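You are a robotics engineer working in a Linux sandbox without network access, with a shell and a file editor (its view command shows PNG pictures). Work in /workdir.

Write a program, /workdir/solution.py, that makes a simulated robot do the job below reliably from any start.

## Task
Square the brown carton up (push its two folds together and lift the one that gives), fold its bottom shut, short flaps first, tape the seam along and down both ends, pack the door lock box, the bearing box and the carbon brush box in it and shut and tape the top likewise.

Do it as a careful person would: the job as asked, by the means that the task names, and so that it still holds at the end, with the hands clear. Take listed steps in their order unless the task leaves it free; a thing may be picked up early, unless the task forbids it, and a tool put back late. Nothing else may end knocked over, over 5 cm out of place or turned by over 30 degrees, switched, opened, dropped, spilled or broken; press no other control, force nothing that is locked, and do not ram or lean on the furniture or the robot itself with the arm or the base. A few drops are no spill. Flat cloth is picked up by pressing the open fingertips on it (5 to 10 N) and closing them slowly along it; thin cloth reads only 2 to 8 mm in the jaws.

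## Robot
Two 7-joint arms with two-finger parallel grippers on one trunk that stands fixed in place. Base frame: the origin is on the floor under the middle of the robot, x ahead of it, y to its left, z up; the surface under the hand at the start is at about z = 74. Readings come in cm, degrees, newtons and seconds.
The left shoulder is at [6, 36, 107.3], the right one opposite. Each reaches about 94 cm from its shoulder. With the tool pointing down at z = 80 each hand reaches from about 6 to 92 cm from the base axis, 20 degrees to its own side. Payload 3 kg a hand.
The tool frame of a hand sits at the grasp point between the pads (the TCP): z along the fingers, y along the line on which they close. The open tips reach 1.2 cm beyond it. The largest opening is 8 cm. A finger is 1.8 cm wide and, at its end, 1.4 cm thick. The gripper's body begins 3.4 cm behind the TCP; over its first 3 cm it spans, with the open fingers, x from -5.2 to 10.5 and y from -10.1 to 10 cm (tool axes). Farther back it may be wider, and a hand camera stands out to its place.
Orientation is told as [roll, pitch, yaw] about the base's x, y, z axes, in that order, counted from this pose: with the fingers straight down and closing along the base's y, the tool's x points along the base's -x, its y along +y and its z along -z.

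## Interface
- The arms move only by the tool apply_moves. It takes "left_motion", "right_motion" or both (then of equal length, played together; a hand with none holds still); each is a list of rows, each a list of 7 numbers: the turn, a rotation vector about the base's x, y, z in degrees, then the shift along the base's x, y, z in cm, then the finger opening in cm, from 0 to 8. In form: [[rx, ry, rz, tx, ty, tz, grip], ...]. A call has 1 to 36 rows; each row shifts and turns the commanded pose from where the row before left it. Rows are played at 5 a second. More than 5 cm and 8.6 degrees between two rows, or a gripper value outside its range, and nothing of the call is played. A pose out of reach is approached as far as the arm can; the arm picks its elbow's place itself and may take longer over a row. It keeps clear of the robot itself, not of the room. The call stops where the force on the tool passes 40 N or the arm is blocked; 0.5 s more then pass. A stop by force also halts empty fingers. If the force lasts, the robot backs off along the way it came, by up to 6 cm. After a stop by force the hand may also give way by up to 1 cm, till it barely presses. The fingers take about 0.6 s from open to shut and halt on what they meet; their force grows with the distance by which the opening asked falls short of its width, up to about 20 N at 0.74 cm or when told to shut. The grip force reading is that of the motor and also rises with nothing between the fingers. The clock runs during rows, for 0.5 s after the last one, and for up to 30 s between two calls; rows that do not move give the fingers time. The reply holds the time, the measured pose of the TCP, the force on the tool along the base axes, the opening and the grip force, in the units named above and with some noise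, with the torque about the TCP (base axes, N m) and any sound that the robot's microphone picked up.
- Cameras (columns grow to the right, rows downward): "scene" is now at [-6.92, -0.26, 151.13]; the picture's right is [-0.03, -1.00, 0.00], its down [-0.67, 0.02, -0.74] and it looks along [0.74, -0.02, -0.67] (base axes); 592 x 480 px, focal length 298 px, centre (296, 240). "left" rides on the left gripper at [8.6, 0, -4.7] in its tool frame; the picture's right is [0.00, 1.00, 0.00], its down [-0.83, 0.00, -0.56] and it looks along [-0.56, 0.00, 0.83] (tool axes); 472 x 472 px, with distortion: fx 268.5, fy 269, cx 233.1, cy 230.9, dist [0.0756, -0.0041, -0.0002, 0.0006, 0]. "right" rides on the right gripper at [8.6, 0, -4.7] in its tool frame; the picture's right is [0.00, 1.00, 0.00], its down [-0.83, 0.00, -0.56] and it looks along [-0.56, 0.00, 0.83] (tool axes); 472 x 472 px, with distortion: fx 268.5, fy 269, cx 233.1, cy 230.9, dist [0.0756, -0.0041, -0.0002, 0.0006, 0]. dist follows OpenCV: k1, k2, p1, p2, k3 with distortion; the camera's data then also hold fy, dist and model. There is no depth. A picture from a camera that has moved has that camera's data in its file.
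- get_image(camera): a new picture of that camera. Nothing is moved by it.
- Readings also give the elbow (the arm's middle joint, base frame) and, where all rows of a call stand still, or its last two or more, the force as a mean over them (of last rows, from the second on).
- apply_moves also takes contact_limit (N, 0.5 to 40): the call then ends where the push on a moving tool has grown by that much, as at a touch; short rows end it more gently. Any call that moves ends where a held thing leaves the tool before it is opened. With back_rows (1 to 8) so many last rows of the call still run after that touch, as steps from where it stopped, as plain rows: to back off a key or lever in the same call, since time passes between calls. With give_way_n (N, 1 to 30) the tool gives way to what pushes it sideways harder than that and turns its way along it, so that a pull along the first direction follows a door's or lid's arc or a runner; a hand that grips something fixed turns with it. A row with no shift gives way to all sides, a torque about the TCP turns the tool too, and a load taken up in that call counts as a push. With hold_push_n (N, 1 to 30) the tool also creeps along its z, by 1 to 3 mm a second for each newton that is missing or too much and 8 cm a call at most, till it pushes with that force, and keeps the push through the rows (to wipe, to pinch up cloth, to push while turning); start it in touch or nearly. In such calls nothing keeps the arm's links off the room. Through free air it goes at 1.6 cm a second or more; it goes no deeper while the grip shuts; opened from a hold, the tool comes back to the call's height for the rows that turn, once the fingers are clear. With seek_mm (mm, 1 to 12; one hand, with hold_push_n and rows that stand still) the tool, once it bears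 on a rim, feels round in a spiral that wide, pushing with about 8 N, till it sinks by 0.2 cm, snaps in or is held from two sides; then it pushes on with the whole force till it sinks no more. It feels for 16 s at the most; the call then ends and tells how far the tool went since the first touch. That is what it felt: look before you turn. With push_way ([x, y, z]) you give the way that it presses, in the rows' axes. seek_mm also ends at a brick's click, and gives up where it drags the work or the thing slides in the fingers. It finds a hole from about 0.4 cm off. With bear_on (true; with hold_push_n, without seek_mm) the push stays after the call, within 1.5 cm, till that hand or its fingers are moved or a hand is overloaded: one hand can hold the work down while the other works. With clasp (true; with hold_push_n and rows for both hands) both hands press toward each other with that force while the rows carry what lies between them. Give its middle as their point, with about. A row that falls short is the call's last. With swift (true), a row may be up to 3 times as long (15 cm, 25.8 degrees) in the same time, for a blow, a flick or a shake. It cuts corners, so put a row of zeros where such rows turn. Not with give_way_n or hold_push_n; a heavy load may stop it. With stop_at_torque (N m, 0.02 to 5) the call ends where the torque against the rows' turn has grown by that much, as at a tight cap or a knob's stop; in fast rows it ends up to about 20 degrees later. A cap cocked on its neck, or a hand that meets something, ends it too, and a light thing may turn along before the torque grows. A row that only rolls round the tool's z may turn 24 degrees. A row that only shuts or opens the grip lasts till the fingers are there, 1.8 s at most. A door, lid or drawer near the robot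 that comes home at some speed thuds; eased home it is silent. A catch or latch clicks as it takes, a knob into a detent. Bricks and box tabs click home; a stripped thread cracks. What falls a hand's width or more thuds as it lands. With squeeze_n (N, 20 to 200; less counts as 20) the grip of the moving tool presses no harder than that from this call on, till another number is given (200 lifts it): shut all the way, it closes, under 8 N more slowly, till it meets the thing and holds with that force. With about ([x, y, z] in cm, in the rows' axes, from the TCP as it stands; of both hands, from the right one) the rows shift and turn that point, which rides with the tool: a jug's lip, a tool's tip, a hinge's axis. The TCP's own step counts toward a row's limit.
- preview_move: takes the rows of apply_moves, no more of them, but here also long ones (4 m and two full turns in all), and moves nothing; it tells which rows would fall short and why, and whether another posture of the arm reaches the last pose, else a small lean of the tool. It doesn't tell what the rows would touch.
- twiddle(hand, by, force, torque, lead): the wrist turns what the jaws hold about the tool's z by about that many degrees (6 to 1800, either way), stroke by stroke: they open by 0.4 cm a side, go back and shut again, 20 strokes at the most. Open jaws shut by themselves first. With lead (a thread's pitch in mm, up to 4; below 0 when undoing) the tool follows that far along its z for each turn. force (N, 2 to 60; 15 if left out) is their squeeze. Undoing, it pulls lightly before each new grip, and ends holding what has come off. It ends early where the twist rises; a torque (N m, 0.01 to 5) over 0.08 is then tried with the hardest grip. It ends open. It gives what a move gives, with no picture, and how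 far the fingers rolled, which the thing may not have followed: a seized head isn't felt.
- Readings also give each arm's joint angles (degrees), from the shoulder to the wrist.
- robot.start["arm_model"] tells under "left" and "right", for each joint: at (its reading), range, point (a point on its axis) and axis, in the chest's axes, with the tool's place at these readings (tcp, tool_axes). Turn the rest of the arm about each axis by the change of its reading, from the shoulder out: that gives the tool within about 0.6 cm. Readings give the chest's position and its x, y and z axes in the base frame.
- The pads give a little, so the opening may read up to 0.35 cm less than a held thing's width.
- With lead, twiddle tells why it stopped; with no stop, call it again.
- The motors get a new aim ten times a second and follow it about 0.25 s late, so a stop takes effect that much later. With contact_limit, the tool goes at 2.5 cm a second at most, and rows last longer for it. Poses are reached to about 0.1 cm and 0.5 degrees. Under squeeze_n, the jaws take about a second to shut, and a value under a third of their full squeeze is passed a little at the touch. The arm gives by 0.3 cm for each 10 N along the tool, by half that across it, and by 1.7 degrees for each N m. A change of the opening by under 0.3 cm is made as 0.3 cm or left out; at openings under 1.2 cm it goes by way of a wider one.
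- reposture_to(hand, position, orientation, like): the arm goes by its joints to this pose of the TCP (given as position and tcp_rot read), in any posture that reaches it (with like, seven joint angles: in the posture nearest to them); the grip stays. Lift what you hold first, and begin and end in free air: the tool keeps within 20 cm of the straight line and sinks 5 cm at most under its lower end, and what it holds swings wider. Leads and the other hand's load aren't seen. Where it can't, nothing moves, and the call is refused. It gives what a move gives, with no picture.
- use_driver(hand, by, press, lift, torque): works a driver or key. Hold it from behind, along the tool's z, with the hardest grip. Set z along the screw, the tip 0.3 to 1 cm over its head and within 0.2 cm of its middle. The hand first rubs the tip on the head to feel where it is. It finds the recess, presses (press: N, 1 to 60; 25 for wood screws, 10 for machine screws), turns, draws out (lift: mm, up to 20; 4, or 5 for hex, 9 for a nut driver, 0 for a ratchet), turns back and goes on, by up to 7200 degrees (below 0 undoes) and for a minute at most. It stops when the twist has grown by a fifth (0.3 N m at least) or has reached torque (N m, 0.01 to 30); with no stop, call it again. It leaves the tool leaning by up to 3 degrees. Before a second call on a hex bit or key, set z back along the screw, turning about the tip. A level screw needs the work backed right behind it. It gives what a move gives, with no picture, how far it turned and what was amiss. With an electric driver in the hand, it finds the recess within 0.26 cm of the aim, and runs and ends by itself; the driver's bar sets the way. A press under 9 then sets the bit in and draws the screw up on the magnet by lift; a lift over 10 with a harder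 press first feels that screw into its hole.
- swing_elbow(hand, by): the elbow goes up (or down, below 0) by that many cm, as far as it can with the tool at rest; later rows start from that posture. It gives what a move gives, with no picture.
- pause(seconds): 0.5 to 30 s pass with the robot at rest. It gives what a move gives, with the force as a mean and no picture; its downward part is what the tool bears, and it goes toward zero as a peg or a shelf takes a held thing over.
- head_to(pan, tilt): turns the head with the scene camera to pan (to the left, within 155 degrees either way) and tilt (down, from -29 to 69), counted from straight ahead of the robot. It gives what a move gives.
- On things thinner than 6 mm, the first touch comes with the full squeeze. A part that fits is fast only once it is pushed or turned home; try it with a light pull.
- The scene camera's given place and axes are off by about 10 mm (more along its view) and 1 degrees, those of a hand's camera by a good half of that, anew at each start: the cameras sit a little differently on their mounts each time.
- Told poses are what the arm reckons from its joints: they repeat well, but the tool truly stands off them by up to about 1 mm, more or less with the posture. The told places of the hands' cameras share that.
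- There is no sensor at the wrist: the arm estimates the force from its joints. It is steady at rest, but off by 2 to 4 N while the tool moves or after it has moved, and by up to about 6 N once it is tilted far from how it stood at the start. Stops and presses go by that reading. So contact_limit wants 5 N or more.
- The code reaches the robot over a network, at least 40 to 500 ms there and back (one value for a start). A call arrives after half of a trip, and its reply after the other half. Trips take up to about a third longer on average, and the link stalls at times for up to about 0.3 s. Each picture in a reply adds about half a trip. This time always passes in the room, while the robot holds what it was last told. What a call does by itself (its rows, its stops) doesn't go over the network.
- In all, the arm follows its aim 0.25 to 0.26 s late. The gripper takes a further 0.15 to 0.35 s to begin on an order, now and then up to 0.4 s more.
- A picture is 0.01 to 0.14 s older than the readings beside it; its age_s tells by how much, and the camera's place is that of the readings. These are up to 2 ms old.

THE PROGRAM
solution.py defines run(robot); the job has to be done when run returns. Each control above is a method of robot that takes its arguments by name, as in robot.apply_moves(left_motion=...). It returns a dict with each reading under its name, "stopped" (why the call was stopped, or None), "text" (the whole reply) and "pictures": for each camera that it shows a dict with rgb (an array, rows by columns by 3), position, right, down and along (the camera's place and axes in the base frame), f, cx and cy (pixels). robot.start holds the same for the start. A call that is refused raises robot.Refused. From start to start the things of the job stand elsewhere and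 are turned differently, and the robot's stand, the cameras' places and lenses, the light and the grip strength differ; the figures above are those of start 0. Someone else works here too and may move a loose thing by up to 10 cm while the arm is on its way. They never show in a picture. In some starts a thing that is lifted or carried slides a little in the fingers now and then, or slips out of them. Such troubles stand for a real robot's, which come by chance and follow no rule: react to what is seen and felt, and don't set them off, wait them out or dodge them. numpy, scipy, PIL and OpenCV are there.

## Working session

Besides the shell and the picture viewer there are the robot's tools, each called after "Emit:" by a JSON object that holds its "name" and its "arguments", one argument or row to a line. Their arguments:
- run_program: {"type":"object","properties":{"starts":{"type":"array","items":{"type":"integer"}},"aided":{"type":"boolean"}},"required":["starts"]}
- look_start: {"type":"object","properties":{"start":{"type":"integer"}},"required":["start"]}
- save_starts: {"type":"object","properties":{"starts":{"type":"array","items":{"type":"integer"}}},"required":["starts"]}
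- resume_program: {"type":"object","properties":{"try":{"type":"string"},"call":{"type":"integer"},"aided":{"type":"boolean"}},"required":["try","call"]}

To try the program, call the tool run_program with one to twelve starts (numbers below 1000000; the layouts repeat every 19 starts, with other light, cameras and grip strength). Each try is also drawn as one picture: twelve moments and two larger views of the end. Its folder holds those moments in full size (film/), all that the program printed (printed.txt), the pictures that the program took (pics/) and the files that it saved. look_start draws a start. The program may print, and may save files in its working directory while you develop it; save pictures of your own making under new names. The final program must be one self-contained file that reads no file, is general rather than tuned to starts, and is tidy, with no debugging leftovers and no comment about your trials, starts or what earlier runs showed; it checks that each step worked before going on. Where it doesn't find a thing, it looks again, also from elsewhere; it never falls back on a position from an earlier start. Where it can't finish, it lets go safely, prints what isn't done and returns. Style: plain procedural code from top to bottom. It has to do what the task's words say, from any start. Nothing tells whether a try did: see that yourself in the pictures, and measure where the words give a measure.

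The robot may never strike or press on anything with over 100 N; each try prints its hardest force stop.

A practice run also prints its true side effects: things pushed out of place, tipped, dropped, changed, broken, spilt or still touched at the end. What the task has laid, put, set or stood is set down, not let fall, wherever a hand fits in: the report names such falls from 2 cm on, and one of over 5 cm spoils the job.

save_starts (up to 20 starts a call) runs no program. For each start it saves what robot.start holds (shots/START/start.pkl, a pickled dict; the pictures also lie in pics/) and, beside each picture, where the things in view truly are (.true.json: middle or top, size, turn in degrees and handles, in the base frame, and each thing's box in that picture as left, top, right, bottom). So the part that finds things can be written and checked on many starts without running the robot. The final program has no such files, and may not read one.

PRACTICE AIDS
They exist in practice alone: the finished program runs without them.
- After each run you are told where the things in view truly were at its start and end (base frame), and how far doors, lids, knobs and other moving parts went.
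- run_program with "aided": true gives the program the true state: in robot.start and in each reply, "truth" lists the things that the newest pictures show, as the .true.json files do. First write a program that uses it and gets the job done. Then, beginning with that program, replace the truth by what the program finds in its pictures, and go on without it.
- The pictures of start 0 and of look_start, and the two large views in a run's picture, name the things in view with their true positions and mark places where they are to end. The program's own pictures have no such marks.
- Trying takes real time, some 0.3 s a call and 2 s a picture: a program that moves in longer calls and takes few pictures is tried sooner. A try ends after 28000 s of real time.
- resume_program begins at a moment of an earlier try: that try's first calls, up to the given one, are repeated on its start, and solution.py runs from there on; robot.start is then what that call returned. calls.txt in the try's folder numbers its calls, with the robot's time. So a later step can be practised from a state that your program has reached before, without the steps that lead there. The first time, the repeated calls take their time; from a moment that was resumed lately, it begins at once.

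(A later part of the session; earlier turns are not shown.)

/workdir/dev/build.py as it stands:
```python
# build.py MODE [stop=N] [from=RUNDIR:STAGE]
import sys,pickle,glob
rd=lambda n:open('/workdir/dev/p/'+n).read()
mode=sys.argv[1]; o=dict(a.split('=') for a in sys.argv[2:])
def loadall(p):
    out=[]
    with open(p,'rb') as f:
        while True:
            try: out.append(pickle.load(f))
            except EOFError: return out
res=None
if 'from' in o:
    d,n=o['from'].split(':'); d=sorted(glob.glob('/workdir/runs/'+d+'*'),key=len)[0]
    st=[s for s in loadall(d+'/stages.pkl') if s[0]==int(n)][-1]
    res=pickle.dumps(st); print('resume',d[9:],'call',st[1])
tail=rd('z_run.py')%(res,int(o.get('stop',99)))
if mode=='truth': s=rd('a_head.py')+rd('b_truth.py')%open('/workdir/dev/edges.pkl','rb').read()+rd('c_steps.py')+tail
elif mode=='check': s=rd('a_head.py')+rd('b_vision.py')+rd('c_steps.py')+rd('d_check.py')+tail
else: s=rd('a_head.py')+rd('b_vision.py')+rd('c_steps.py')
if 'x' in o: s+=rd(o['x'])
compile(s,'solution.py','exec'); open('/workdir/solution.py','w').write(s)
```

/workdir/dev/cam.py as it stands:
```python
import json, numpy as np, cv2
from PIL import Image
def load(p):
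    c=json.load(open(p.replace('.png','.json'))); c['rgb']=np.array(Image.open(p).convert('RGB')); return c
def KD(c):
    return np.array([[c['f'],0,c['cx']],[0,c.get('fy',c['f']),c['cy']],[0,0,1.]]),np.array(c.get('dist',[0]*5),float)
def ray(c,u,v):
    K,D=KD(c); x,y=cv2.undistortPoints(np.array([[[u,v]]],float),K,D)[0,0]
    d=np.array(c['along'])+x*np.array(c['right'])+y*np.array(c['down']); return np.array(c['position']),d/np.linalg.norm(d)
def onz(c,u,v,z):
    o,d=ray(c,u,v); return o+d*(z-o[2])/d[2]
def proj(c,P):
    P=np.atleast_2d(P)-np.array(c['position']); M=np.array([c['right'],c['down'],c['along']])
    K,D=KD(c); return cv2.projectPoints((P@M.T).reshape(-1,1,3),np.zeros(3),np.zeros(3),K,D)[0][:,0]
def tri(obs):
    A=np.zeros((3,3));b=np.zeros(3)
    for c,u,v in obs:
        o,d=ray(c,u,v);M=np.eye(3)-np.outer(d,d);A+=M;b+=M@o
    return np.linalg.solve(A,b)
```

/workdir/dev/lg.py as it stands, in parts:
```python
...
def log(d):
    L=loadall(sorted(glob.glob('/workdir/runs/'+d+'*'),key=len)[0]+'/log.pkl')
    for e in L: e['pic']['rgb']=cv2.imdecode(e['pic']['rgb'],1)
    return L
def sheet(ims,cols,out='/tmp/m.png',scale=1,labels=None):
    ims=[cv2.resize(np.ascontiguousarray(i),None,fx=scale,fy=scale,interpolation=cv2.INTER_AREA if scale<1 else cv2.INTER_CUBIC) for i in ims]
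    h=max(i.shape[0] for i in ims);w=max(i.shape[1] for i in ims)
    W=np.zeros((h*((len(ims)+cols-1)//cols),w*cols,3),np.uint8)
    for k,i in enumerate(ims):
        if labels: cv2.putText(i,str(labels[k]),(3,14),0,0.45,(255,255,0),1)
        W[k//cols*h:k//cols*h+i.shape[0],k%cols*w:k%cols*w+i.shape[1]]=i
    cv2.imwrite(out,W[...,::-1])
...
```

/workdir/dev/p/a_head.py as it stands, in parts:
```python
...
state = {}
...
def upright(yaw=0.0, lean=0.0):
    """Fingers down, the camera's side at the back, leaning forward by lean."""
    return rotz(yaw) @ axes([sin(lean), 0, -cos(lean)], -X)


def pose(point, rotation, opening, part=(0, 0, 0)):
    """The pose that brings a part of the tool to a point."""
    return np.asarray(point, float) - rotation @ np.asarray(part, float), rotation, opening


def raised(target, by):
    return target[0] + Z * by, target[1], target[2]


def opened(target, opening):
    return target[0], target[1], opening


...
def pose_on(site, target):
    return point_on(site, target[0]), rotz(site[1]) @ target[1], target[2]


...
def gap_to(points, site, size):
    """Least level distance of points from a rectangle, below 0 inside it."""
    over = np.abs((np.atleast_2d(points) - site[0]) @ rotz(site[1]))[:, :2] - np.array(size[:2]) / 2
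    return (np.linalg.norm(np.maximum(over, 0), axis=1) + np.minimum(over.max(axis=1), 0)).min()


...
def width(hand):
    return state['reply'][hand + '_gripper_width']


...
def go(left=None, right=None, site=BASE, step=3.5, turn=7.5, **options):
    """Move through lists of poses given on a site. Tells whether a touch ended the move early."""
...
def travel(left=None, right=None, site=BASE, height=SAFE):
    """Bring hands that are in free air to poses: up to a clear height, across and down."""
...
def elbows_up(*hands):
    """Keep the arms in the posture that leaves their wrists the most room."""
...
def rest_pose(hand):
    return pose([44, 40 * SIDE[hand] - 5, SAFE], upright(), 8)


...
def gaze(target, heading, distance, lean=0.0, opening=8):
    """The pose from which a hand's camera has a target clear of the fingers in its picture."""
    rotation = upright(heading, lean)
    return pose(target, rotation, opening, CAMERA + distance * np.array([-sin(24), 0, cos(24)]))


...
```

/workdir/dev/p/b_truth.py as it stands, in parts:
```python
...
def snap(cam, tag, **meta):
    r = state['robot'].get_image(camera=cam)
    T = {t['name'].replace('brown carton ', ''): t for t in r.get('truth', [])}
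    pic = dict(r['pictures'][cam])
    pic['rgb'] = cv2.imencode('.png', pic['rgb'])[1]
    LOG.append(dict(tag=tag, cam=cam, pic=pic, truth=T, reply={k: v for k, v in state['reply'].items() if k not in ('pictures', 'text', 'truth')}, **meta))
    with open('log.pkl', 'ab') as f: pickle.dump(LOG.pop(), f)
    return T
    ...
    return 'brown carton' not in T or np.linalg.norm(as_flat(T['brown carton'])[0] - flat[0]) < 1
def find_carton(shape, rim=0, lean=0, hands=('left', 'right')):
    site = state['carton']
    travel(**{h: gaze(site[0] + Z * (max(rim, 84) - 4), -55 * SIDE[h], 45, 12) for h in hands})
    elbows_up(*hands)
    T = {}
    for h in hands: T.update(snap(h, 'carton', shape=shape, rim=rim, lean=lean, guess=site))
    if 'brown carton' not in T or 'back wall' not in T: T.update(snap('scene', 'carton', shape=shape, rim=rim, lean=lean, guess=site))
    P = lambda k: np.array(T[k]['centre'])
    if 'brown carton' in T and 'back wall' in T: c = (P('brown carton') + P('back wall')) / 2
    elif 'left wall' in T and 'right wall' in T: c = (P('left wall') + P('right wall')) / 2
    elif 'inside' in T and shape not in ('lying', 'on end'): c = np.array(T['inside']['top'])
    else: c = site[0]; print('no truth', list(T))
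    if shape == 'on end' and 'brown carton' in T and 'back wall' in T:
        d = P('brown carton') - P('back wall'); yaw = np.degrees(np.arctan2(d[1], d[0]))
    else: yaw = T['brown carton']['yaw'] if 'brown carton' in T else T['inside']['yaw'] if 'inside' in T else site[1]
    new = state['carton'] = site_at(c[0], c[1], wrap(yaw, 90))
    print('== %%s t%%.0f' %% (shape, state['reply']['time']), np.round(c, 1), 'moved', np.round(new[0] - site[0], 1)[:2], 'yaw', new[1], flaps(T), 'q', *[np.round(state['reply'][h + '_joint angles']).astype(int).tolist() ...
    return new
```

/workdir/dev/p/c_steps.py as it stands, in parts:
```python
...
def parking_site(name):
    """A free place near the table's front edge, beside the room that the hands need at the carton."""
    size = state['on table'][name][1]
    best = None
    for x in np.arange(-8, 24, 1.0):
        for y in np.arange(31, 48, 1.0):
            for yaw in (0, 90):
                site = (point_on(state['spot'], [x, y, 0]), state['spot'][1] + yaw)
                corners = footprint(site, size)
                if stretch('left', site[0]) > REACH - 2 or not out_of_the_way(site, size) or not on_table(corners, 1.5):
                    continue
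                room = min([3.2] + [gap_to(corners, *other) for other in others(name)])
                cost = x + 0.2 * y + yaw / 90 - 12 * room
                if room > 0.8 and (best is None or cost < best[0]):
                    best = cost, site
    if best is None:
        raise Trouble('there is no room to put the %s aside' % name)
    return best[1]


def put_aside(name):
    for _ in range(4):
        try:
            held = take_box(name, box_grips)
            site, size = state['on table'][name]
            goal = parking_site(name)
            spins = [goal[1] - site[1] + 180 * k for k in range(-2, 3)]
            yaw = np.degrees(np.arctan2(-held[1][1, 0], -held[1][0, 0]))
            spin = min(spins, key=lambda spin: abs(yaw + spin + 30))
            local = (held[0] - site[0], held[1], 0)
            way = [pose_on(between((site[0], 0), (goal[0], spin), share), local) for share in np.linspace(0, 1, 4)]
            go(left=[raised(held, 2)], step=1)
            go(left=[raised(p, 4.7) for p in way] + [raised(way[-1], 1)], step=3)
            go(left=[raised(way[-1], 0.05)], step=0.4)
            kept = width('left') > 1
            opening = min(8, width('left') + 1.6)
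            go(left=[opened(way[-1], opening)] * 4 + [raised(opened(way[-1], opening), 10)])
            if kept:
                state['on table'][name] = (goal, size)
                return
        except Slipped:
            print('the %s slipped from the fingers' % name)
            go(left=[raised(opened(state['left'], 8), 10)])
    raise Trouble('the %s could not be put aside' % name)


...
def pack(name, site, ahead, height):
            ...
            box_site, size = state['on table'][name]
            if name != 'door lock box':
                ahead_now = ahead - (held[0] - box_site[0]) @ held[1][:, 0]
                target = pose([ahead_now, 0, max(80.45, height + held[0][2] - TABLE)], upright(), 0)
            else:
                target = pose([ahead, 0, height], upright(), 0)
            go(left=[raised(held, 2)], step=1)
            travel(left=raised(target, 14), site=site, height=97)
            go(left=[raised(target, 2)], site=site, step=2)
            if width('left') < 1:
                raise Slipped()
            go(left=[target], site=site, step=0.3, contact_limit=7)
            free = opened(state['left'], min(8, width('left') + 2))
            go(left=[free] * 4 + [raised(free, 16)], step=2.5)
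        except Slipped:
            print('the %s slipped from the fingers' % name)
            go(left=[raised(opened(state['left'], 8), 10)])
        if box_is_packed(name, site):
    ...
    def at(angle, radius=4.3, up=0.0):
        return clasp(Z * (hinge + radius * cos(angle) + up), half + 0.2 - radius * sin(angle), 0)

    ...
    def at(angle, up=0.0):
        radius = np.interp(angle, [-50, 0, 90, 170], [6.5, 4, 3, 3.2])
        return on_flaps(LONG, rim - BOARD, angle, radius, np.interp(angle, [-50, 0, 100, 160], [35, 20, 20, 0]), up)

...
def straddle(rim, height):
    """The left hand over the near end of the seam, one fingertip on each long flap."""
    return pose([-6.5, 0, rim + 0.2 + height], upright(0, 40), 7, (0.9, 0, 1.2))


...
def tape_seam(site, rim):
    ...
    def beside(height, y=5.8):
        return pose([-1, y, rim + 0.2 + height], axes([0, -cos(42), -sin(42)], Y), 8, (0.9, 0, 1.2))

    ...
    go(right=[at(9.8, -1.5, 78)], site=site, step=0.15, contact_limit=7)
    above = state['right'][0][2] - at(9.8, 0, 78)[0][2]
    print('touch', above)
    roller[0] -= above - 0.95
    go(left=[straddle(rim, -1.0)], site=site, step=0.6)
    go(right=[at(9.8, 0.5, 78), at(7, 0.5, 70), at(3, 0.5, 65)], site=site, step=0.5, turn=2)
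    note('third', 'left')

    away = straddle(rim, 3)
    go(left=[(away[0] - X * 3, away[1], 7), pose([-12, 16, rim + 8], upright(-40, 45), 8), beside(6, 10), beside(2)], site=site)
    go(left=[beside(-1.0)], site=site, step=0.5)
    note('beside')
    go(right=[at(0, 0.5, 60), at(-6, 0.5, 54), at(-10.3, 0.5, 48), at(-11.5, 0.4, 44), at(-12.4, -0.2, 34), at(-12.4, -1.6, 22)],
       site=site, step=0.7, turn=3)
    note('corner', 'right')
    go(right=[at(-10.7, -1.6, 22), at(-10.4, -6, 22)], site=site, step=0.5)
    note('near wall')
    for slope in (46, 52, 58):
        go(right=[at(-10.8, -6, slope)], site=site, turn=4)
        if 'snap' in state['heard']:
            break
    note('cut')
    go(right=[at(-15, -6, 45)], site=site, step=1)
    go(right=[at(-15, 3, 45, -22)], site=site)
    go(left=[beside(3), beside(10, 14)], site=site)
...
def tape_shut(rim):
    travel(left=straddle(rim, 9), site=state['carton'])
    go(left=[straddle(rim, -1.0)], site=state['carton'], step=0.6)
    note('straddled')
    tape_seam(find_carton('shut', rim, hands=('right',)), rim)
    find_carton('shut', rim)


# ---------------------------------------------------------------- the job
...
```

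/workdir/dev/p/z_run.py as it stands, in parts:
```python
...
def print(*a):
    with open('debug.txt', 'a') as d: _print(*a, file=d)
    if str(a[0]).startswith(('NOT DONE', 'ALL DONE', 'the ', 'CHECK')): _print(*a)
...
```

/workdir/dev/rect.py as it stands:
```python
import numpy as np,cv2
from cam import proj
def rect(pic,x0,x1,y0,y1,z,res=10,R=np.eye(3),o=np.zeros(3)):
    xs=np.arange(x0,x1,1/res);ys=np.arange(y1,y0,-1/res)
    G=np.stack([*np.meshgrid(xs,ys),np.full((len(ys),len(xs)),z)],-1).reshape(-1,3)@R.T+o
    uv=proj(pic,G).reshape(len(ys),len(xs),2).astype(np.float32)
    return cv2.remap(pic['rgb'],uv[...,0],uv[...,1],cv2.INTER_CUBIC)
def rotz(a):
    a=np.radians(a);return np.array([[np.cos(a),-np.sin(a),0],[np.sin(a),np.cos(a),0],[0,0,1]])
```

```bash
cd /workdir/runs; for d in 038_start0 038_start31 038_start27 038_start23 038_start36; do echo "== $d"; grep "^straddled\|^third\|^beside\|^trouble\|^== roof\|^near wall\|^cut\|^touch\|^far wall" $d/debug.txt | cut -c1-230; done; cat ../dev/kin.py
```

```text
== 038_start0
== roof t225 [ 68.8 -15.2  86.1] moved [0.1 0. ] yaw -1.0 babof=40 baw=93 fbof=41 ftf=1 lbof=88 lw=87 rbof=88 rw=87 q [30, 9, 4, 90, 4, 70, -22] [-11, -10, 14, 112, 13, 71, -56]
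straddled t232 | l [62.2, -15.3, 92.9] F[-2, 1, 19] w6.76 q[58, 38, -17, 95, -44, 25, 84] | r [58.9, -29.2, 120.8] F[1, 0, -2] w8.0 q[-11, -10, 14, 112, 13, 71, -56] 
far wall t258 | l [62.2, -15.3, 92.8] F[-2, 2, 18] w6.83 q[58, 38, -17, 95, -44, 26, 84] | r [79.4, -14.3, 104.5] F[8, 3, -6] w2.28 q[-10, 44, 19, 79, 72, 72, 51] rip
touch 1.0234670290027168
third t272 | l [62.2, -15.4, 92.8] F[-3, 2, 17] w7.02 q[58, 38, -17, 94, -44, 26, 84] | r [67.4, -14.2, 109.9] F[3, 2, 4] w2.21 q[-17, 17, 23, 111, 82, 70, 28] rip, rip, rip
beside t280 | l [68.0, -9.2, 92.8] F[-5, 3, 21] w8.0 q[63, 52, -48, 86, 96, 68, -110] | r [67.4, -14.2, 109.9] F[2, 2, 4] w2.21 q[-16, 17, 23, 111, 82, 70, 28] 
near wall t294 | l [68.0, -9.2, 92.8] F[-4, 2, 21] w8.0 q[63, 52, -48, 86, 96, 68, -110] | r [42.8, -13.7, 95.3] F[-2, 2, -4] w2.35 q[-15, 2, 22, 158, 106, 79, -50] rip
cut t298 | l [68.1, -9.2, 92.8] F[-1, 1, 20] w8.0 q[63, 52, -48, 86, 96, 68, -110] | r [51.0, -13.8, 102.7] F[-10, 4, 3] w2.42 q[-15, 0, 21, 144, 95, 74, 5] 
== roof t604 [ 68.7 -14.7  79.2] moved [0.  0.1] yaw -1.0 babof=90 batf=35 baw=92 fbof=90 ftf=37 lbof=90 ltf=88 lw=88 rbof=90 rtf=88 rw=88 q [41, 8, -8, 101, 7, 60, -25] [20, -9, -14, 121, 8, 60, -53]
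straddled t612 | l [62.2, -14.8, 85.9] F[-3, 4, 20] w6.83 q[68, 48, -29, 95, -33, 17, 82] | r [58.9, -28.6, 113.9] F[2, -1, -2] w8.0 q[20, -9, -14, 121, 8, 60, -52] 
far wall t638 | l [62.2, -14.8, 85.9] F[0, 0, 21] w6.85 q[68, 48, -29, 95, -33, 17, 82] | r [79.4, -13.9, 97.5] F[7, 2, -7] w2.25 q[8, 49, -8, 77, 89, 81, 44] rip
touch 0.9634670290027287
third t653 | l [62.2, -14.8, 85.9] F[1, 0, 20] w6.99 q[68, 48, -30, 95, -34, 16, 82] | r [67.4, -13.7, 103.0] F[4, 1, 4] w2.21 q[11, 22, -8, 112, 91, 77, 21] rip, rip, rip
beside t660 | l [67.9, -8.6, 85.9] F[-5, 2, 22] w8.0 q[-21, 84, 70, 88, -43, 31, -54] | r [67.3, -13.6, 103.0] F[1, 2, 2] w2.21 q[11, 22, -8, 112, 91, 77, 21] 
near wall t675 | l [67.9, -8.6, 85.9] F[-4, 1, 22] w8.0 q[-21, 84, 70, 88, -43, 30, -54] | r [42.7, -13.1, 88.2] F[-3, 2, -5] w2.3 q[11, 17, -4, 154, 108, 84, -58] rip, snap, rip
cut t679 | l [67.9, -8.6, 85.9] F[-3, 1, 22] w8.0 q[-21, 84, 70, 88, -43, 30, -54] | r [50.9, -13.1, 95.7] F[-10, 1, 3] w2.44 q[11, 10, -5, 142, 97, 76, -3] 
== 038_start31
== roof t197 [64.8 -3.6 86.1] moved [ 0.1 -0.1] yaw 0.0 babof=41 batf=0 baw=93 fbof=41 ftf=1 lbof=89 lw=87 rbof=89 rw=87 q [-14, -11, 37, 111, 14, 68, -37] [-9, -14, 24, 115, 15, 69, -44]
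straddled t204 | l [58.2, -3.7, 92.9] F[1, 0, 24] w6.78 q[-3, 30, 46, 116, -90, 41, 106] | r [54.9, -17.4, 120.8] F[-1, -1, -1] w8.0 q[-9, -14, 24, 115, 15, 69, -44] 
far wall t229 | l [58.2, -3.7, 92.9] F[0, 0, 24] w6.83 q[-3, 30, 46, 116, -90, 41, 106] | r [75.6, -2.6, 104.5] F[4, -3, -5] w2.22 q[-9, 42, 31, 85, 70, 58, 50] rip
touch 0.8934670290027213
third t243 | l [58.2, -3.8, 92.9] F[-4, 0, 23] w6.97 q[-2, 30, 46, 116, -90, 41, 106] | r [63.6, -2.5, 109.9] F[0, -2, 6] w2.2 q[-17, 17, 38, 114, 88, 58, 27] rip, rip, rip
beside t250 | l [64.0, 2.5, 92.8] F[1, -1, 21] w7.97 q[-45, 83, 80, 110, -55, 37, -45] | r [63.5, -2.5, 109.9] F[-2, -2, 6] w2.2 q[-17, 17, 38, 114, 88, 58, 27] 
near wall t264 | l [64.0, 2.5, 92.8] F[1, -1, 21] w7.97 q[-45, 83, 80, 110, -55, 37, -45] | r [39.0, -2.5, 95.2] F[-9, -2, -2] w2.32 q[-17, 3, 45, 158, 126, 71, -52] rip, rip
cut t266 | l [64.0, 2.5, 92.8] F[1, -2, 21] w7.97 q[-45, 83, 80, 110, -55, 37, -45] | r [44.1, -2.6, 100.6] F[-2, -2, -5] w2.31 q[-17, -4, 43, 150, 117, 66, -14] snap
== roof t562 [64.7 -3.2 79.2] moved [ 0. -0.] yaw -1.0 babof=90 batf=35 baw=93 fbof=90 ftf=38 lbof=90 ltf=88 lw=87 rbof=90 rtf=88 rw=87 q [43, -8, -16, 120, 4, 57, -30] [25, -12, -6, 125, 7, 58, -39]
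straddled t569 | l [58.1, -3.3, 86.0] F[-2, 2, 25] w6.83 q[54, 31, -20, 115, -79, 14, 114] | r [54.8, -17.2, 113.9] F[0, -2, 0] w7.97 q[25, -12, -6, 124, 7, 58, -39] 
far wall t594 | l [58.1, -3.3, 86.0] F[-1, 2, 25] w6.87 q[54, 31, -19, 115, -79, 14, 114] | r [75.4, -2.3, 97.4] F[5, -4, -6] w2.24 q[16, 44, -3, 84, 93, 71, 41] rip
touch 1.1034670290027293
third t608 | l [58.0, -3.3, 86.0] F[-6, 3, 23] w7.0 q[54, 31, -19, 115, -79, 14, 114] | r [63.3, -2.1, 103.1] F[2, -2, 3] w2.2 q[17, 20, 1, 115, 99, 65, 19] rip, rip
beside t616 | l [63.9, 2.9, 85.9] F[2, -1, 22] w8.0 q[-43, 84, 72, 109, -52, 31, -52] | r [63.2, -2.1, 103.1] F[-1, -1, 5] w2.2 q[17, 20, 1, 115, 99, 66, 19] 
near wall t630 | l [63.9, 2.9, 85.9] F[3, -2, 22] w8.0 q[-43, 84, 72, 109, -52, 31, -52] | r [38.6, -1.8, 88.3] F[-8, -2, -3] w2.31 q[21, 17, 7, 154, 129, 78, -61] rip, snap, rip
cut t632 | l [64.0, 2.9, 85.9] F[2, -1, 22] w8.0 q[-43, 84, 72, 109, -52, 31, -52] | r [43.7, -1.8, 93.7] F[-5, -2, -5] w2.3 q[19, 9, 7, 148, 120, 68, -25] snap
== 038_start27
== roof t275 [64.9 -6.  86.1] moved [0.1 0. ] yaw 0.0 babof=40 batf=1 baw=93 fbof=42 ftf=1 lbof=89 lw=87 rbof=89 rw=87 q [8, -7, 19, 109, 8, 67, -30] [-17, -16, 28, 116, 17, 70, -49]
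straddled t284 | l [58.4, -6.1, 92.8] F[-1, 0, 19] w6.88 q[21, 26, 21, 113, -79, 32, 104] | r [55.0, -20.0, 120.8] F[0, -1, 1] w7.99 q[-17, -16, 28, 116, 17, 70, -49] 
far wall t318 | l [58.4, -6.1, 92.8] F[-2, 1, 20] w6.91 q[21, 26, 21, 113, -79, 32, 104] | r [75.8, -5.0, 104.5] F[8, 0, -4] w2.2 q[-13, 42, 34, 86, 69, 58, 49] rip
touch 0.9234670290027225
third t334 | l [58.4, -6.1, 92.8] F[0, 0, 18] w6.98 q[21, 26, 21, 113, -80, 32, 105] | r [63.6, -5.0, 109.9] F[2, 0, 8] w2.2 q[-23, 17, 41, 115, 87, 59, 26] rip, rip, rip
beside t343 | l [64.0, 0.1, 92.8] F[0, 0, 23] w7.99 q[-41, 83, 79, 108, -55, 36, -43] | r [63.6, -5.0, 109.9] F[1, -1, 8] w2.2 q[-23, 17, 41, 115, 87, 59, 26] 
near wall t358 | l [64.2, 0.2, 92.8] F[2, -1, 21] w7.96 q[-41, 83, 79, 108, -55, 36, -43] | r [39.0, -5.0, 95.2] F[-8, 0, 0] w2.23 q[-24, 2, 48, 160, 122, 74, -51] rip, rip
cut t362 | l [64.2, 0.2, 92.8] F[3, 2, 22] w7.99 q[-41, 83, 79, 108, -55, 36, -43] | r [45.7, -4.9, 101.7] F[-8, -1, 4] w2.23 q[-24, -5, 45, 149, 110, 69, -4] snap
== roof t725 [64.7 -5.8 79.2] moved [0. 0.] yaw -1.0 babof=90 batf=38 baw=93 fbof=90 ftf=36 lbof=90 ltf=89 lw=87 rbof=90 rtf=89 rw=87 q [50, -6, -21, 118, 4, 56, -28] [22, -13, -5, 126, 7, 58, -41]
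straddled t734 | l [58.1, -5.7, 85.9] F[-1, 2, 24] w6.88 q[63, 35, -28, 113, -67, 12, 107] | r [54.8, -19.8, 113.9] F[3, -2, -2] w7.99 q[22, -13, -5, 126, 7, 58, -41] 
far wall t768 | l [58.1, -5.8, 85.9] F[-2, 2, 24] w6.91 q[63, 35, -28, 113, -67, 12, 107] | r [75.5, -5.2, 97.5] F[7, 0, -2] w2.23 q[15, 43, -5, 86, 93, 73, 40] rip
touch 0.813467029002723
third t785 | l [58.1, -5.8, 85.9] F[-4, 2, 22] w6.98 q[64, 35, -28, 113, -68, 12, 108] | r [63.4, -4.7, 102.9] F[5, -2, 7] w2.2 q[18, 19, -4, 117, 98, 68, 18] rip, rip, rip
trouble t790 | l [61.1, 6.1, 91.9] F[0, 0, 2] w7.99 q[-20, 53, 46, 88, -163, -33, 96] | r [63.4, -4.7, 102.9] F[2, -1, 5] w2.2 q[18, 19, -4, 117, 98, 69, 18] 
== 038_start23
== roof t241 [65.6 -6.2 86.1] moved [0.1 0. ] yaw 0.0 babof=40 baw=93 fbof=41 ftf=1 lbof=89 lw=87 rbof=89 rw=87 q [15, -5, 12, 107, 7, 68, -30] [-9, -14, 22, 116, 14, 70, -47]
straddled t249 | l [59.0, -6.4, 92.8] F[4, -1, 21] w6.78 q[30, 26, 11, 112, -76, 29, 103] | r [55.6, -20.2, 120.8] F[-1, -1, 1] w7.97 q[-9, -14, 22, 116, 14, 70, -47] 
far wall t278 | l [58.9, -6.4, 92.8] F[3, -2, 20] w6.86 q[30, 26, 11, 112, -76, 30, 103] | r [76.3, -5.1, 104.5] F[7, 1, -2] w2.22 q[-13, 43, 34, 85, 68, 59, 50] rip
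touch 0.9734670290027196
third t293 | l [58.9, -6.3, 92.8] F[1, -2, 19] w6.96 q[30, 26, 11, 112, -76, 29, 103] | r [64.2, -5.2, 109.9] F[4, 0, 8] w2.2 q[-23, 17, 40, 114, 86, 59, 27] rip, rip, rip
beside t301 | l [64.7, -0.0, 92.8] F[1, -1, 21] w7.95 q[-41, 84, 79, 107, -55, 36, -44] | r [64.1, -5.2, 109.9] F[2, -2, 7] w2.2 q[-22, 17, 40, 114, 86, 59, 27] 
near wall t315 | l [64.8, 0.0, 92.8] F[5, -2, 20] w7.95 q[-40, 83, 79, 106, -55, 36, -44] | r [39.5, -5.1, 95.2] F[-6, -1, -3] w2.24 q[-23, 2, 46, 159, 122, 73, -51] rip, rip
cut t318 | l [64.8, 0.0, 92.8] F[5, -2, 20] w7.95 q[-40, 83, 79, 106, -55, 36, -44] | r [46.1, -5.1, 101.6] F[-7, 0, 2] w2.24 q[-23, -4, 44, 149, 110, 68, -4] snap
== roof t637 [65.3 -5.8 79.2] moved [0. 0.] yaw -1.0 babof=90 batf=34 baw=93 fbof=90 ftf=38 lbof=90 ltf=88 lw=87 rbof=90 rtf=88 rw=87 q [59, -5, -30, 117, 3, 57, -28] [30, -13, -14, 125, 5, 58, -40]
straddled t645 | l [58.7, -5.9, 85.9] F[2, 0, 24] w6.84 q[72, 39, -37, 114, -53, 6, 98] | r [55.4, -19.9, 113.9] F[1, 0, 0] w8.0 q[30, -13, -14, 125, 5, 58, -40] 
far wall t674 | l [58.7, -5.9, 85.9] F[3, -2, 24] w6.89 q[72, 39, -38, 114, -53, 7, 98] | r [76.0, -5.1, 97.5] F[7, 1, -4] w2.25 q[11, 44, 0, 84, 90, 72, 41] rip
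touch 1.0734670290027282
third t689 | l [58.6, -5.9, 85.9] F[0, -1, 23] w7.01 q[73, 39, -38, 114, -53, 6, 98] | r [63.9, -4.8, 103.0] F[1, 0, 5] w2.2 q[13, 19, 1, 116, 97, 67, 19] rip, rip, rip
trouble t694 | l [61.5, 6.1, 91.9] F[2, -2, 0] w8.0 q[-19, 53, 46, 87, -164, -33, 98] | r [63.9, -4.8, 103.1] F[2, -1, 8] w2.2 q[13, 19, 1, 116, 97, 67, 19] 
== 038_start36
== roof t294 [68.2 -6.2 86.1] moved [ 0.  -0.1] yaw -1.0 babof=42 batf=-0 baw=93 fbof=42 ftf=1 lbof=90 ltf=0 lw=87 rbof=90 rw=87 q [13, -1, 14, 102, 6, 68, -30] [-19, -10, 31, 111, 14, 70, -47]
straddled t303 | l [61.7, -6.3, 92.9] F[-2, 1, 19] w6.79 q[34, 28, 4, 108, -71, 26, 97] | r [58.4, -20.1, 120.8] F[-1, 0, 0] w7.99 q[-19, -10, 31, 111, 14, 70, -47] 
far wall t340 | l [61.8, -6.3, 92.9] F[-2, 1, 18] w6.86 q[34, 28, 4, 108, -71, 26, 97] | r [78.9, -5.4, 104.4] F[5, 0, -1] w2.25 q[-17, 51, 42, 78, 58, 55, 55] rip
touch 0.9834670290027248
third t357 | l [61.8, -6.3, 92.9] F[3, 2, 17] w7.0 q[34, 28, 4, 108, -72, 26, 98] | r [66.8, -5.2, 109.9] F[2, 0, 8] w2.21 q[-33, 26, 54, 110, 78, 51, 29] rip, rip
beside t365 | l [67.4, -0.2, 92.8] F[-1, -1, 22] w7.99 q[-37, 83, 79, 100, -49, 38, -50] | r [66.7, -5.1, 109.9] F[0, 0, 6] w2.2 q[-33, 26, 54, 110, 78, 51, 29] 
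near wall t381 | l [67.4, -0.2, 92.8] F[-1, 1, 22] w7.99 q[-37, 83, 79, 100, -49, 38, -50] | r [42.2, -4.8, 95.2] F[-4, 0, 1] w2.31 q[-47, 13, 69, 154, 118, 64, -55] rip
cut t386 | l [67.5, -0.1, 92.8] F[5, -1, 19] w7.99 q[-37, 83, 78, 100, -49, 38, -49] | r [50.4, -4.7, 102.5] F[-8, 0, 4] w2.39 q[-54, 6, 74, 141, 103, 61, 3] 
== roof t746 [68.2 -6.  79.2] moved [0.1 0. ] yaw -1.0 babof=90 batf=36 baw=93 fbof=90 ftf=38 lbof=90 ltf=88 lw=87 rbof=90 rtf=89 rw=87 q [32, 0, -5, 112, 6, 58, -31] [1, -8, 13, 120, 11, 59, -46]
straddled t756 | l [61.6, -6.0, 86.0] F[-2, 1, 20] w6.83 q[55, 37, -21, 107, -67, 14, 103] | r [58.3, -20.0, 113.9] F[0, -2, 0] w7.99 q[1, -8, 13, 120, 11, 59, -46] 
trouble t793 | l [61.6, -6.0, 86.0] F[0, 1, 21] w6.87 q[55, 37, -21, 107, -67, 14, 103] | r [77.7, -5.3, 97.4] F[5, 0, -3] w2.37 q[-5, 50, 23, 80, 74, 62, 44] 
import numpy as np, pickle
from scipy.spatial.transform import Rotation as Rot
_m = pickle.load(open('/workdir/shots/0/start.pkl','rb'))['arm_model']
CH = np.array([0,0,107.3])
def rod(a,t):
    K=np.array([[0,-a[2],a[1]],[a[2],0,-a[0]],[-a[1],a[0],0]])
    return np.eye(3)+np.sin(t)*K+(1-np.cos(t))*K@K
def fk(h,q,full=False):
    m=_m[h]; R=np.eye(3); t=np.zeros(3); P=[];A=[]
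    for i in range(7):
        a=np.array(m['axis'][i]);a=a/np.linalg.norm(a);p=np.array(m['point'][i])
        P.append(R@p+t+CH);A.append(R@a)
        Ri=rod(a,np.radians(q[i]-m['at'][i]))
        t=t+R@(p-Ri@p);R=R@Ri
    tcp=R@np.array(m['tcp'])+t+CH; T=R@np.array(m['tool_axes']).T
    return (tcp,T,np.array(P),np.array(A)) if full else (tcp,T)
def ik(h,p,R,q0=None,it=100,rest=None):
    m=_m[h];lo,hi=np.array(m['range']).T
    q=np.array(m['at'] if q0 is None else q0,float)
    for k in range(it):
        tcp,T,P,A=fk(h,q,True)
        e=np.r_[(p-tcp)/20,Rot.from_matrix(R@T.T).as_rotvec()]
        if np.linalg.norm(e)<1e-3: break
        J=np.vstack([np.cross(A,tcp-P).T/20,A.T])
        mid=(lo+hi)/2; w=np.clip(np.minimum(q-lo,hi-q)/25,0.05,1)
        Jw=J*w
        dq=w*(Jw.T@np.linalg.solve(Jw@Jw.T+2e-3*np.eye(6),e))
        dq=np.degrees(dq);dq*=min(1,12/np.abs(dq).max())
        q=np.clip(q+dq,lo+1,hi-1)
    tcp,T=fk(h,q)
    return q,np.linalg.norm(p-tcp),np.degrees(np.linalg.norm(Rot.from_matrix(R@T.T).as_rotvec()))
```

```bash
cd /workdir/runs; grep -A1 "^gun up\|^gun held\|^gun lifted\|^trouble" 038_start36/debug.txt | grep "babof\|lbof" | sed 's/.*(\[/([/'; cd ../dev; python3 lg.py 4 0.8 "note gun up left,note over,note trouble,note third" 038_start36
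```

```text
([84.6, -47.6, 76.9], [[78.1, -54.6, 76.9]], 0)
([84.7, -47.7, 79.8], [[78.2, -54.6, 80.1]], 2)
([83.0, -6.4, 110.1], [[79.3, -6.5, 118.9]], 91)
([83.0, -6.4, 110.1], [[79.3, -6.5, 118.9]], 91)
([84.7, -47.4, 76.9], [[78.1, -54.3, 76.9]], 0)
([84.6, -47.5, 76.9], [[78.1, -54.4, 76.9]], 0)
([83.0, -3.2, 103.0], [[79.4, -3.5, 111.8]], 92)
([83.0, -3.3, 103.1], [[79.4, -3.5, 111.8]], 92)
([80.4, -3.3, 94.4], [[76.0, -3.4, 102.9]], 91)
```

View /tmp/m.png

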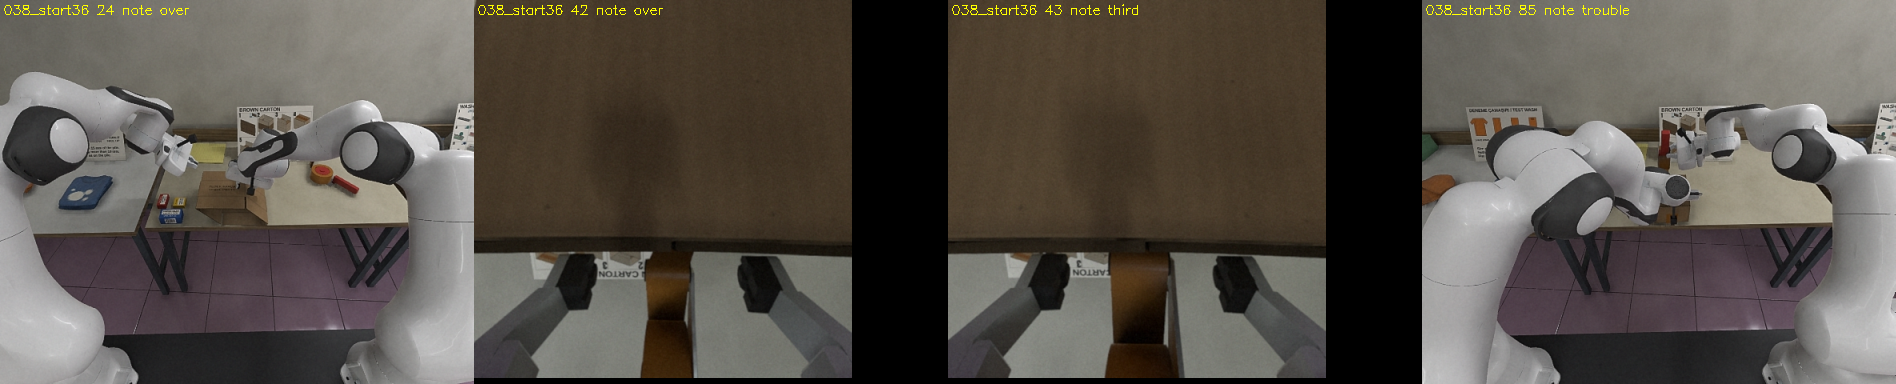

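```bash
cd /workdir/dev; python3 lg.py 8 0.48 "note gun held,note gun lifted,note gun up" 038_start36 038_start0 038_start31
```

```text
(no output)
```

View /tmp/m.png

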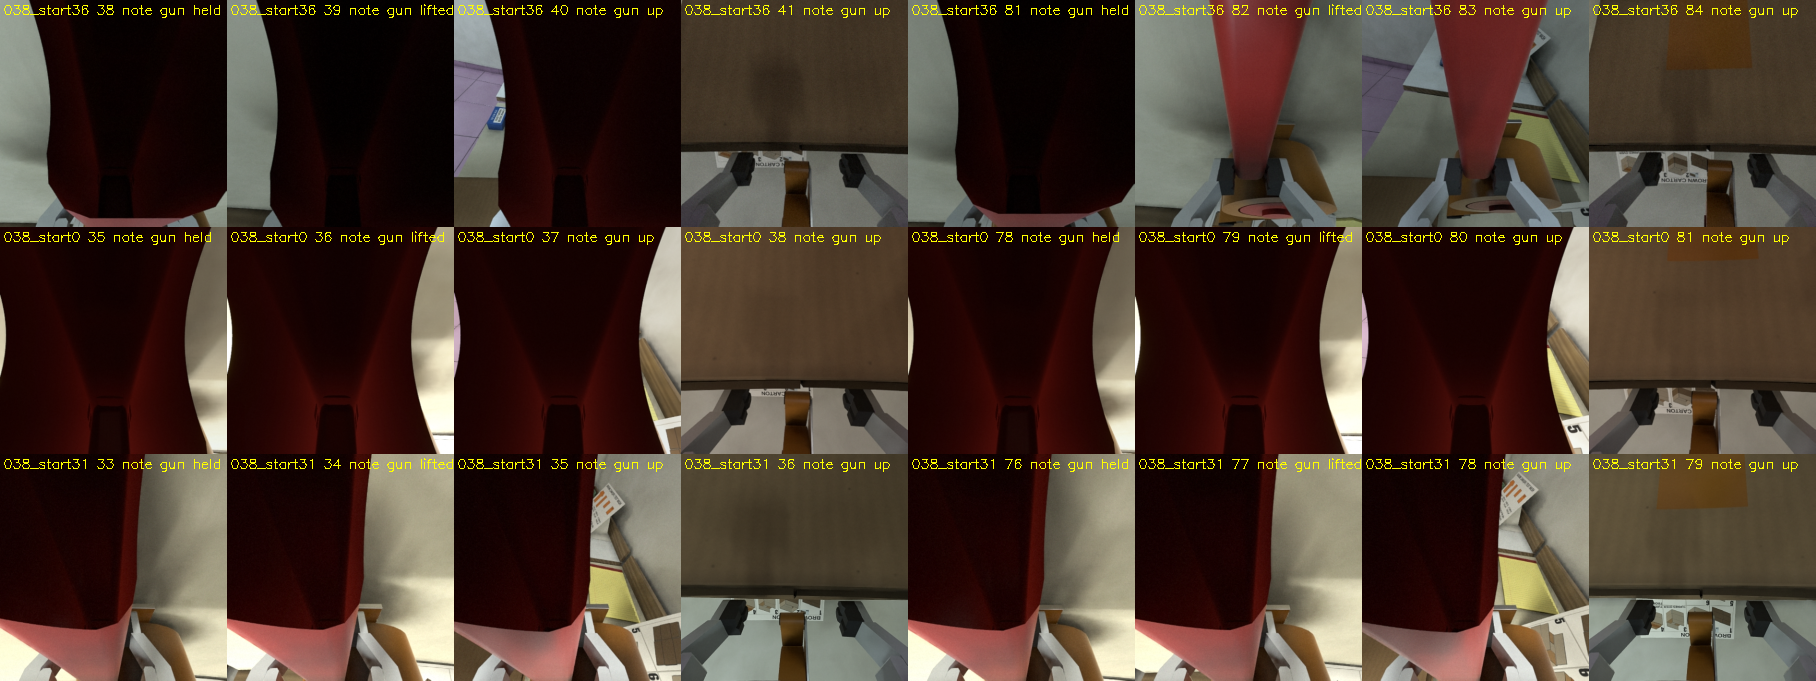

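```bash
cd /workdir/dev; cat > tapes.py <<'E'
import sys
from lg import *
from rect import *
def faces(pic,site,rim):
    R=rotz(site[1]); o=site[0]
    top=rect(pic,-9,9,-12,12,0,res=8,R=R@np.array([[0,1,0],[-1,0,0],[0,0,1.]]),o=o+[0,0,rim+0.2])
    near=rect(pic,-9,9,-11,0,0,res=8,R=R@np.array([[0,0,-1],[-1,0,0],[0,1,0.]]),o=o+R@[-10.3,0,rim+0.2])
    return np.vstack([top,near])
if __name__=='__main__':
  ims=[];lab=[]
  for d in sys.argv[1:]:
    L=log(d)
    for i,e in enumerate(L):
        if e['tag']=='carton' and e['shape']=='shut' and (e['cam']=='left' or L[i-1].get('shape')=='shut' and L[i-1]['cam']=='left'):
            ims.append(faces(e['pic'],e['guess'],e['rim']));lab.append(d[4:]+' '+e['cam'][0]+str(int(e['rim'])))
  sheet(ims,8,labels=lab,scale=1.3)
E
python3 tapes.py 038_start0 038_start31 038_start27 038_start23 038_start36 038_start6; grep -h "snap" ../runs/038_start*/debug.txt | grep " c[0-9]" | cut -c1-150
```

```text
      c150 apply t303.6 | l [68.1, -9.2, 92.8] F[-2, 2, 20] w8.0 | r [43.1, -35.6, 109.6] F[2, 3, -6] w2.37 snap 
      c315 apply t675.1 | l [67.9, -8.6, 85.9] F[-4, 1, 22] w8.0 | r [42.7, -13.1, 88.2] F[-3, 2, -5] w2.3 rip, snap, rip 
      c320 apply t683.7 | l [67.9, -8.6, 85.9] F[-4, 2, 22] w8.0 | r [43.0, -35.0, 102.5] F[2, 4, -5] w2.37 snap 
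      c155 apply t318.5 | l [64.8, 0.0, 92.8] F[5, -2, 20] w7.95 | r [46.1, -5.1, 101.6] F[-7, 0, 2] w2.24 snap 
      c153 apply t361.8 | l [64.2, 0.2, 92.8] F[3, 2, 22] w7.99 | r [45.7, -4.9, 101.7] F[-8, -1, 4] w2.23 snap 
      c134 apply t265.5 | l [64.0, 2.5, 92.8] F[1, -2, 21] w7.97 | r [44.1, -2.6, 100.6] F[-2, -2, -5] w2.31 snap 
      c301 apply t629.9 | l [63.9, 2.9, 85.9] F[3, -2, 22] w8.0 | r [38.6, -1.8, 88.3] F[-8, -2, -3] w2.31 rip, snap, rip 
      c302 apply t631.6 | l [64.0, 2.9, 85.9] F[2, -1, 22] w8.0 | r [43.7, -1.8, 93.7] F[-5, -2, -5] w2.3 snap 
      c164 apply t391.4 | l [67.5, -0.1, 92.8] F[2, 2, 21] w7.99 | r [42.4, -26.7, 109.5] F[1, 1, -3] w2.31 snap 
      c169 apply t324.9 | l [71.6, 0.1, 92.8] F[5, -1, 18] w7.94 | r [53.0, -4.5, 101.5] F[-11, 1, -2] w2.24 snap 
```

View /tmp/m.png

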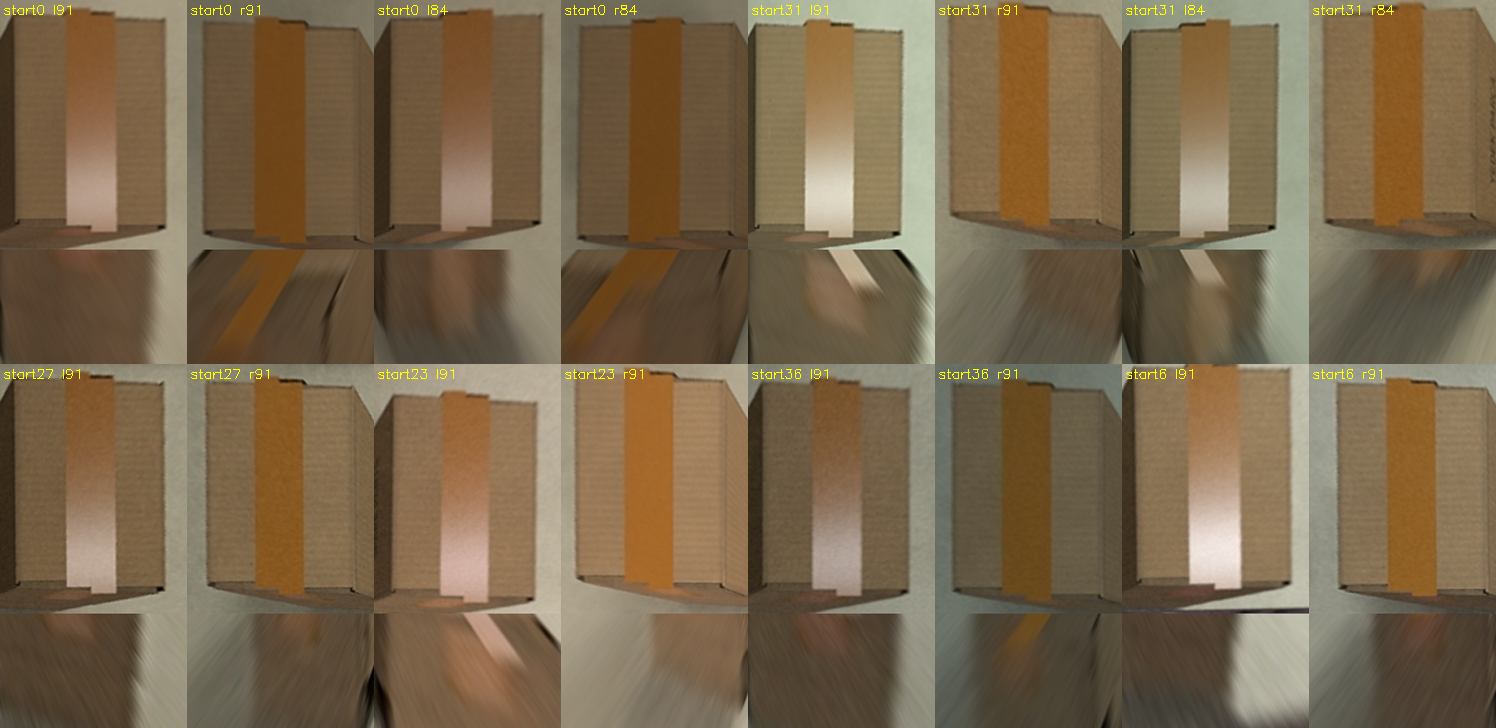

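```bash
cd /workdir/runs; ls 038_start0/film | head -20; python3 -c "
import cv2,numpy as np
ims=[cv2.imread(f'038_start{s}/film.png') for s in (0,31)]
print(ims[0].shape)
h=ims[0].shape[0]
cv2.imwrite('/tmp/m.png',np.vstack([i[int(h*0.58):] for i in ims]))"
```

```text
00_0s.png
01_29s.png
02_53s.png
03_93s.png
04_131s.png
05_164s.png
06_233s.png
07_294s.png
08_414s.png
09_573s.png
10_637s.png
11_708s.png
(1000, 1280, 3)
```

View /tmp/m.png

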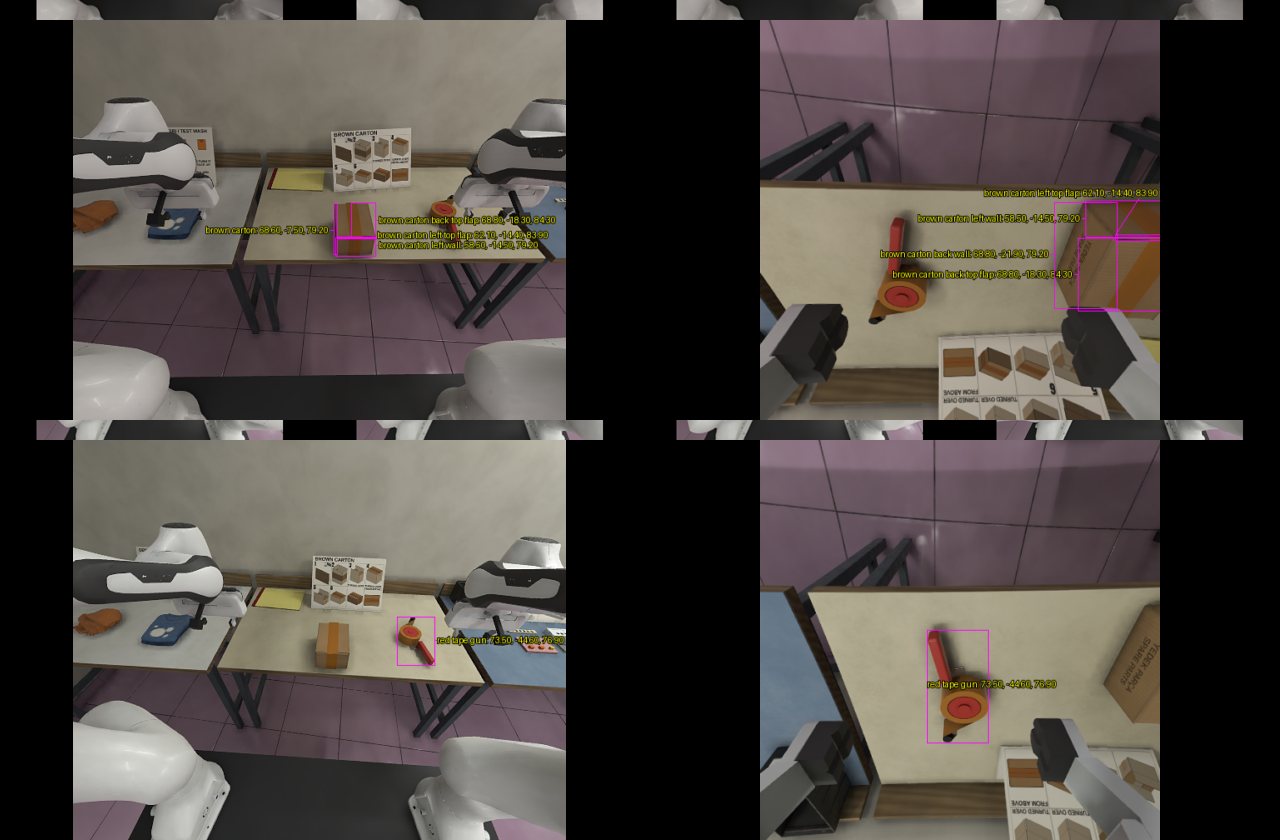

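```bash
cd /workdir/dev; python3 - <<'E'
s=open('p/c_steps.py').read()
s=s.replace("room = min([3.2] + [gap_to(corners","room = min([4.2] + [gap_to(corners")
s=s.replace("""            go(left=[raised(p, 4.7) for p in way] + [raised(way[-1], 1)], step=3)
            go(left=[raised(way[-1], 0.05)], step=0.4)
            kept = width('left') > 1
            opening = min(8, width('left') + 1.6)
            go(left=[opened(way[-1], opening)] * 4 + [raised(opened(way[-1], opening), 10)])
""","""            go(left=[raised(p, 4.7) for p in way], step=3)
            go(left=[raised(way[-1], -0.1)], step=0.4, contact_limit=7)
            kept = width('left') > 1
            free = opened(state['left'], min(8, width('left') + 1.6))
            go(left=[free] * 4 + [raised(free, 10)])
""")
s=s.replace("go(left=[raised(target, 2)], site=site, step=2)\n            if width","go(left=[raised(target, 4)], site=site, step=2)\n            if width")
s=s.replace("""    away = straddle(rim, 3)
    go(left=[(away[0] - X * 3, away[1], 7), pose([-12, 16, rim + 8], upright(-40, 45), 8), beside(6, 10), beside(2)], site=site)
""","""    go(left=[straddle(rim, 2), pose([-14, 4, rim + 4], upright(0, 32), 7), pose([-15, 17, rim + 7], upright(-20, 12), 8),
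             pose([-6, 22, rim + 9], upright(-75, 25), 8), beside(6, 11), beside(2)], site=site)
""")
s=s.replace("""    go(right=[at(-10.7, -1.6, 22), at(-10.4, -6, 22)], site=site, step=0.5)
""","""    go(right=[at(-10.7, -1.6, 22)], site=site, step=0.5)
    for k in range(1, 7): go(right=[at(-10.7 + 0.05 * k, -1.6 - 4.4 / 6 * k, 22)], site=site, step=0.5)
""")
s=s.replace("""    find_carton('shut', rim)

""","""    tape_holds(find_carton('shut', rim), rim)

""")
open('p/c_steps.py','w').write(s)
s=open('p/b_truth.py').read()
s=s.replace("def find_carton(","""def tape_holds(site, rim):
    travel(rest_pose('left'), pose_on(site, gaze([-10.3, 0, rim - 3], 10, 24, 32)), height=rim + 12)
    snap('right', 'tape near', guess=site, rim=rim)
    try:
        travel(right=pose_on(site, gaze([10.3, 0, rim - 3], 115, 26, 12)), height=rim + 20)
    except Trouble as t: print(t)
    snap('right', 'tape far', guess=site, rim=rim)
    travel(right=pose_on(site, gaze([0, 0, rim], 40, 40, 5)), height=rim + 20)
    elbows_up('left', 'right')
def find_carton(""",1)
open('p/b_truth.py','w').write(s)
E
python3 build.py truth from=038_start23:11
```

```text
resume runs/038_start23 call 289
```

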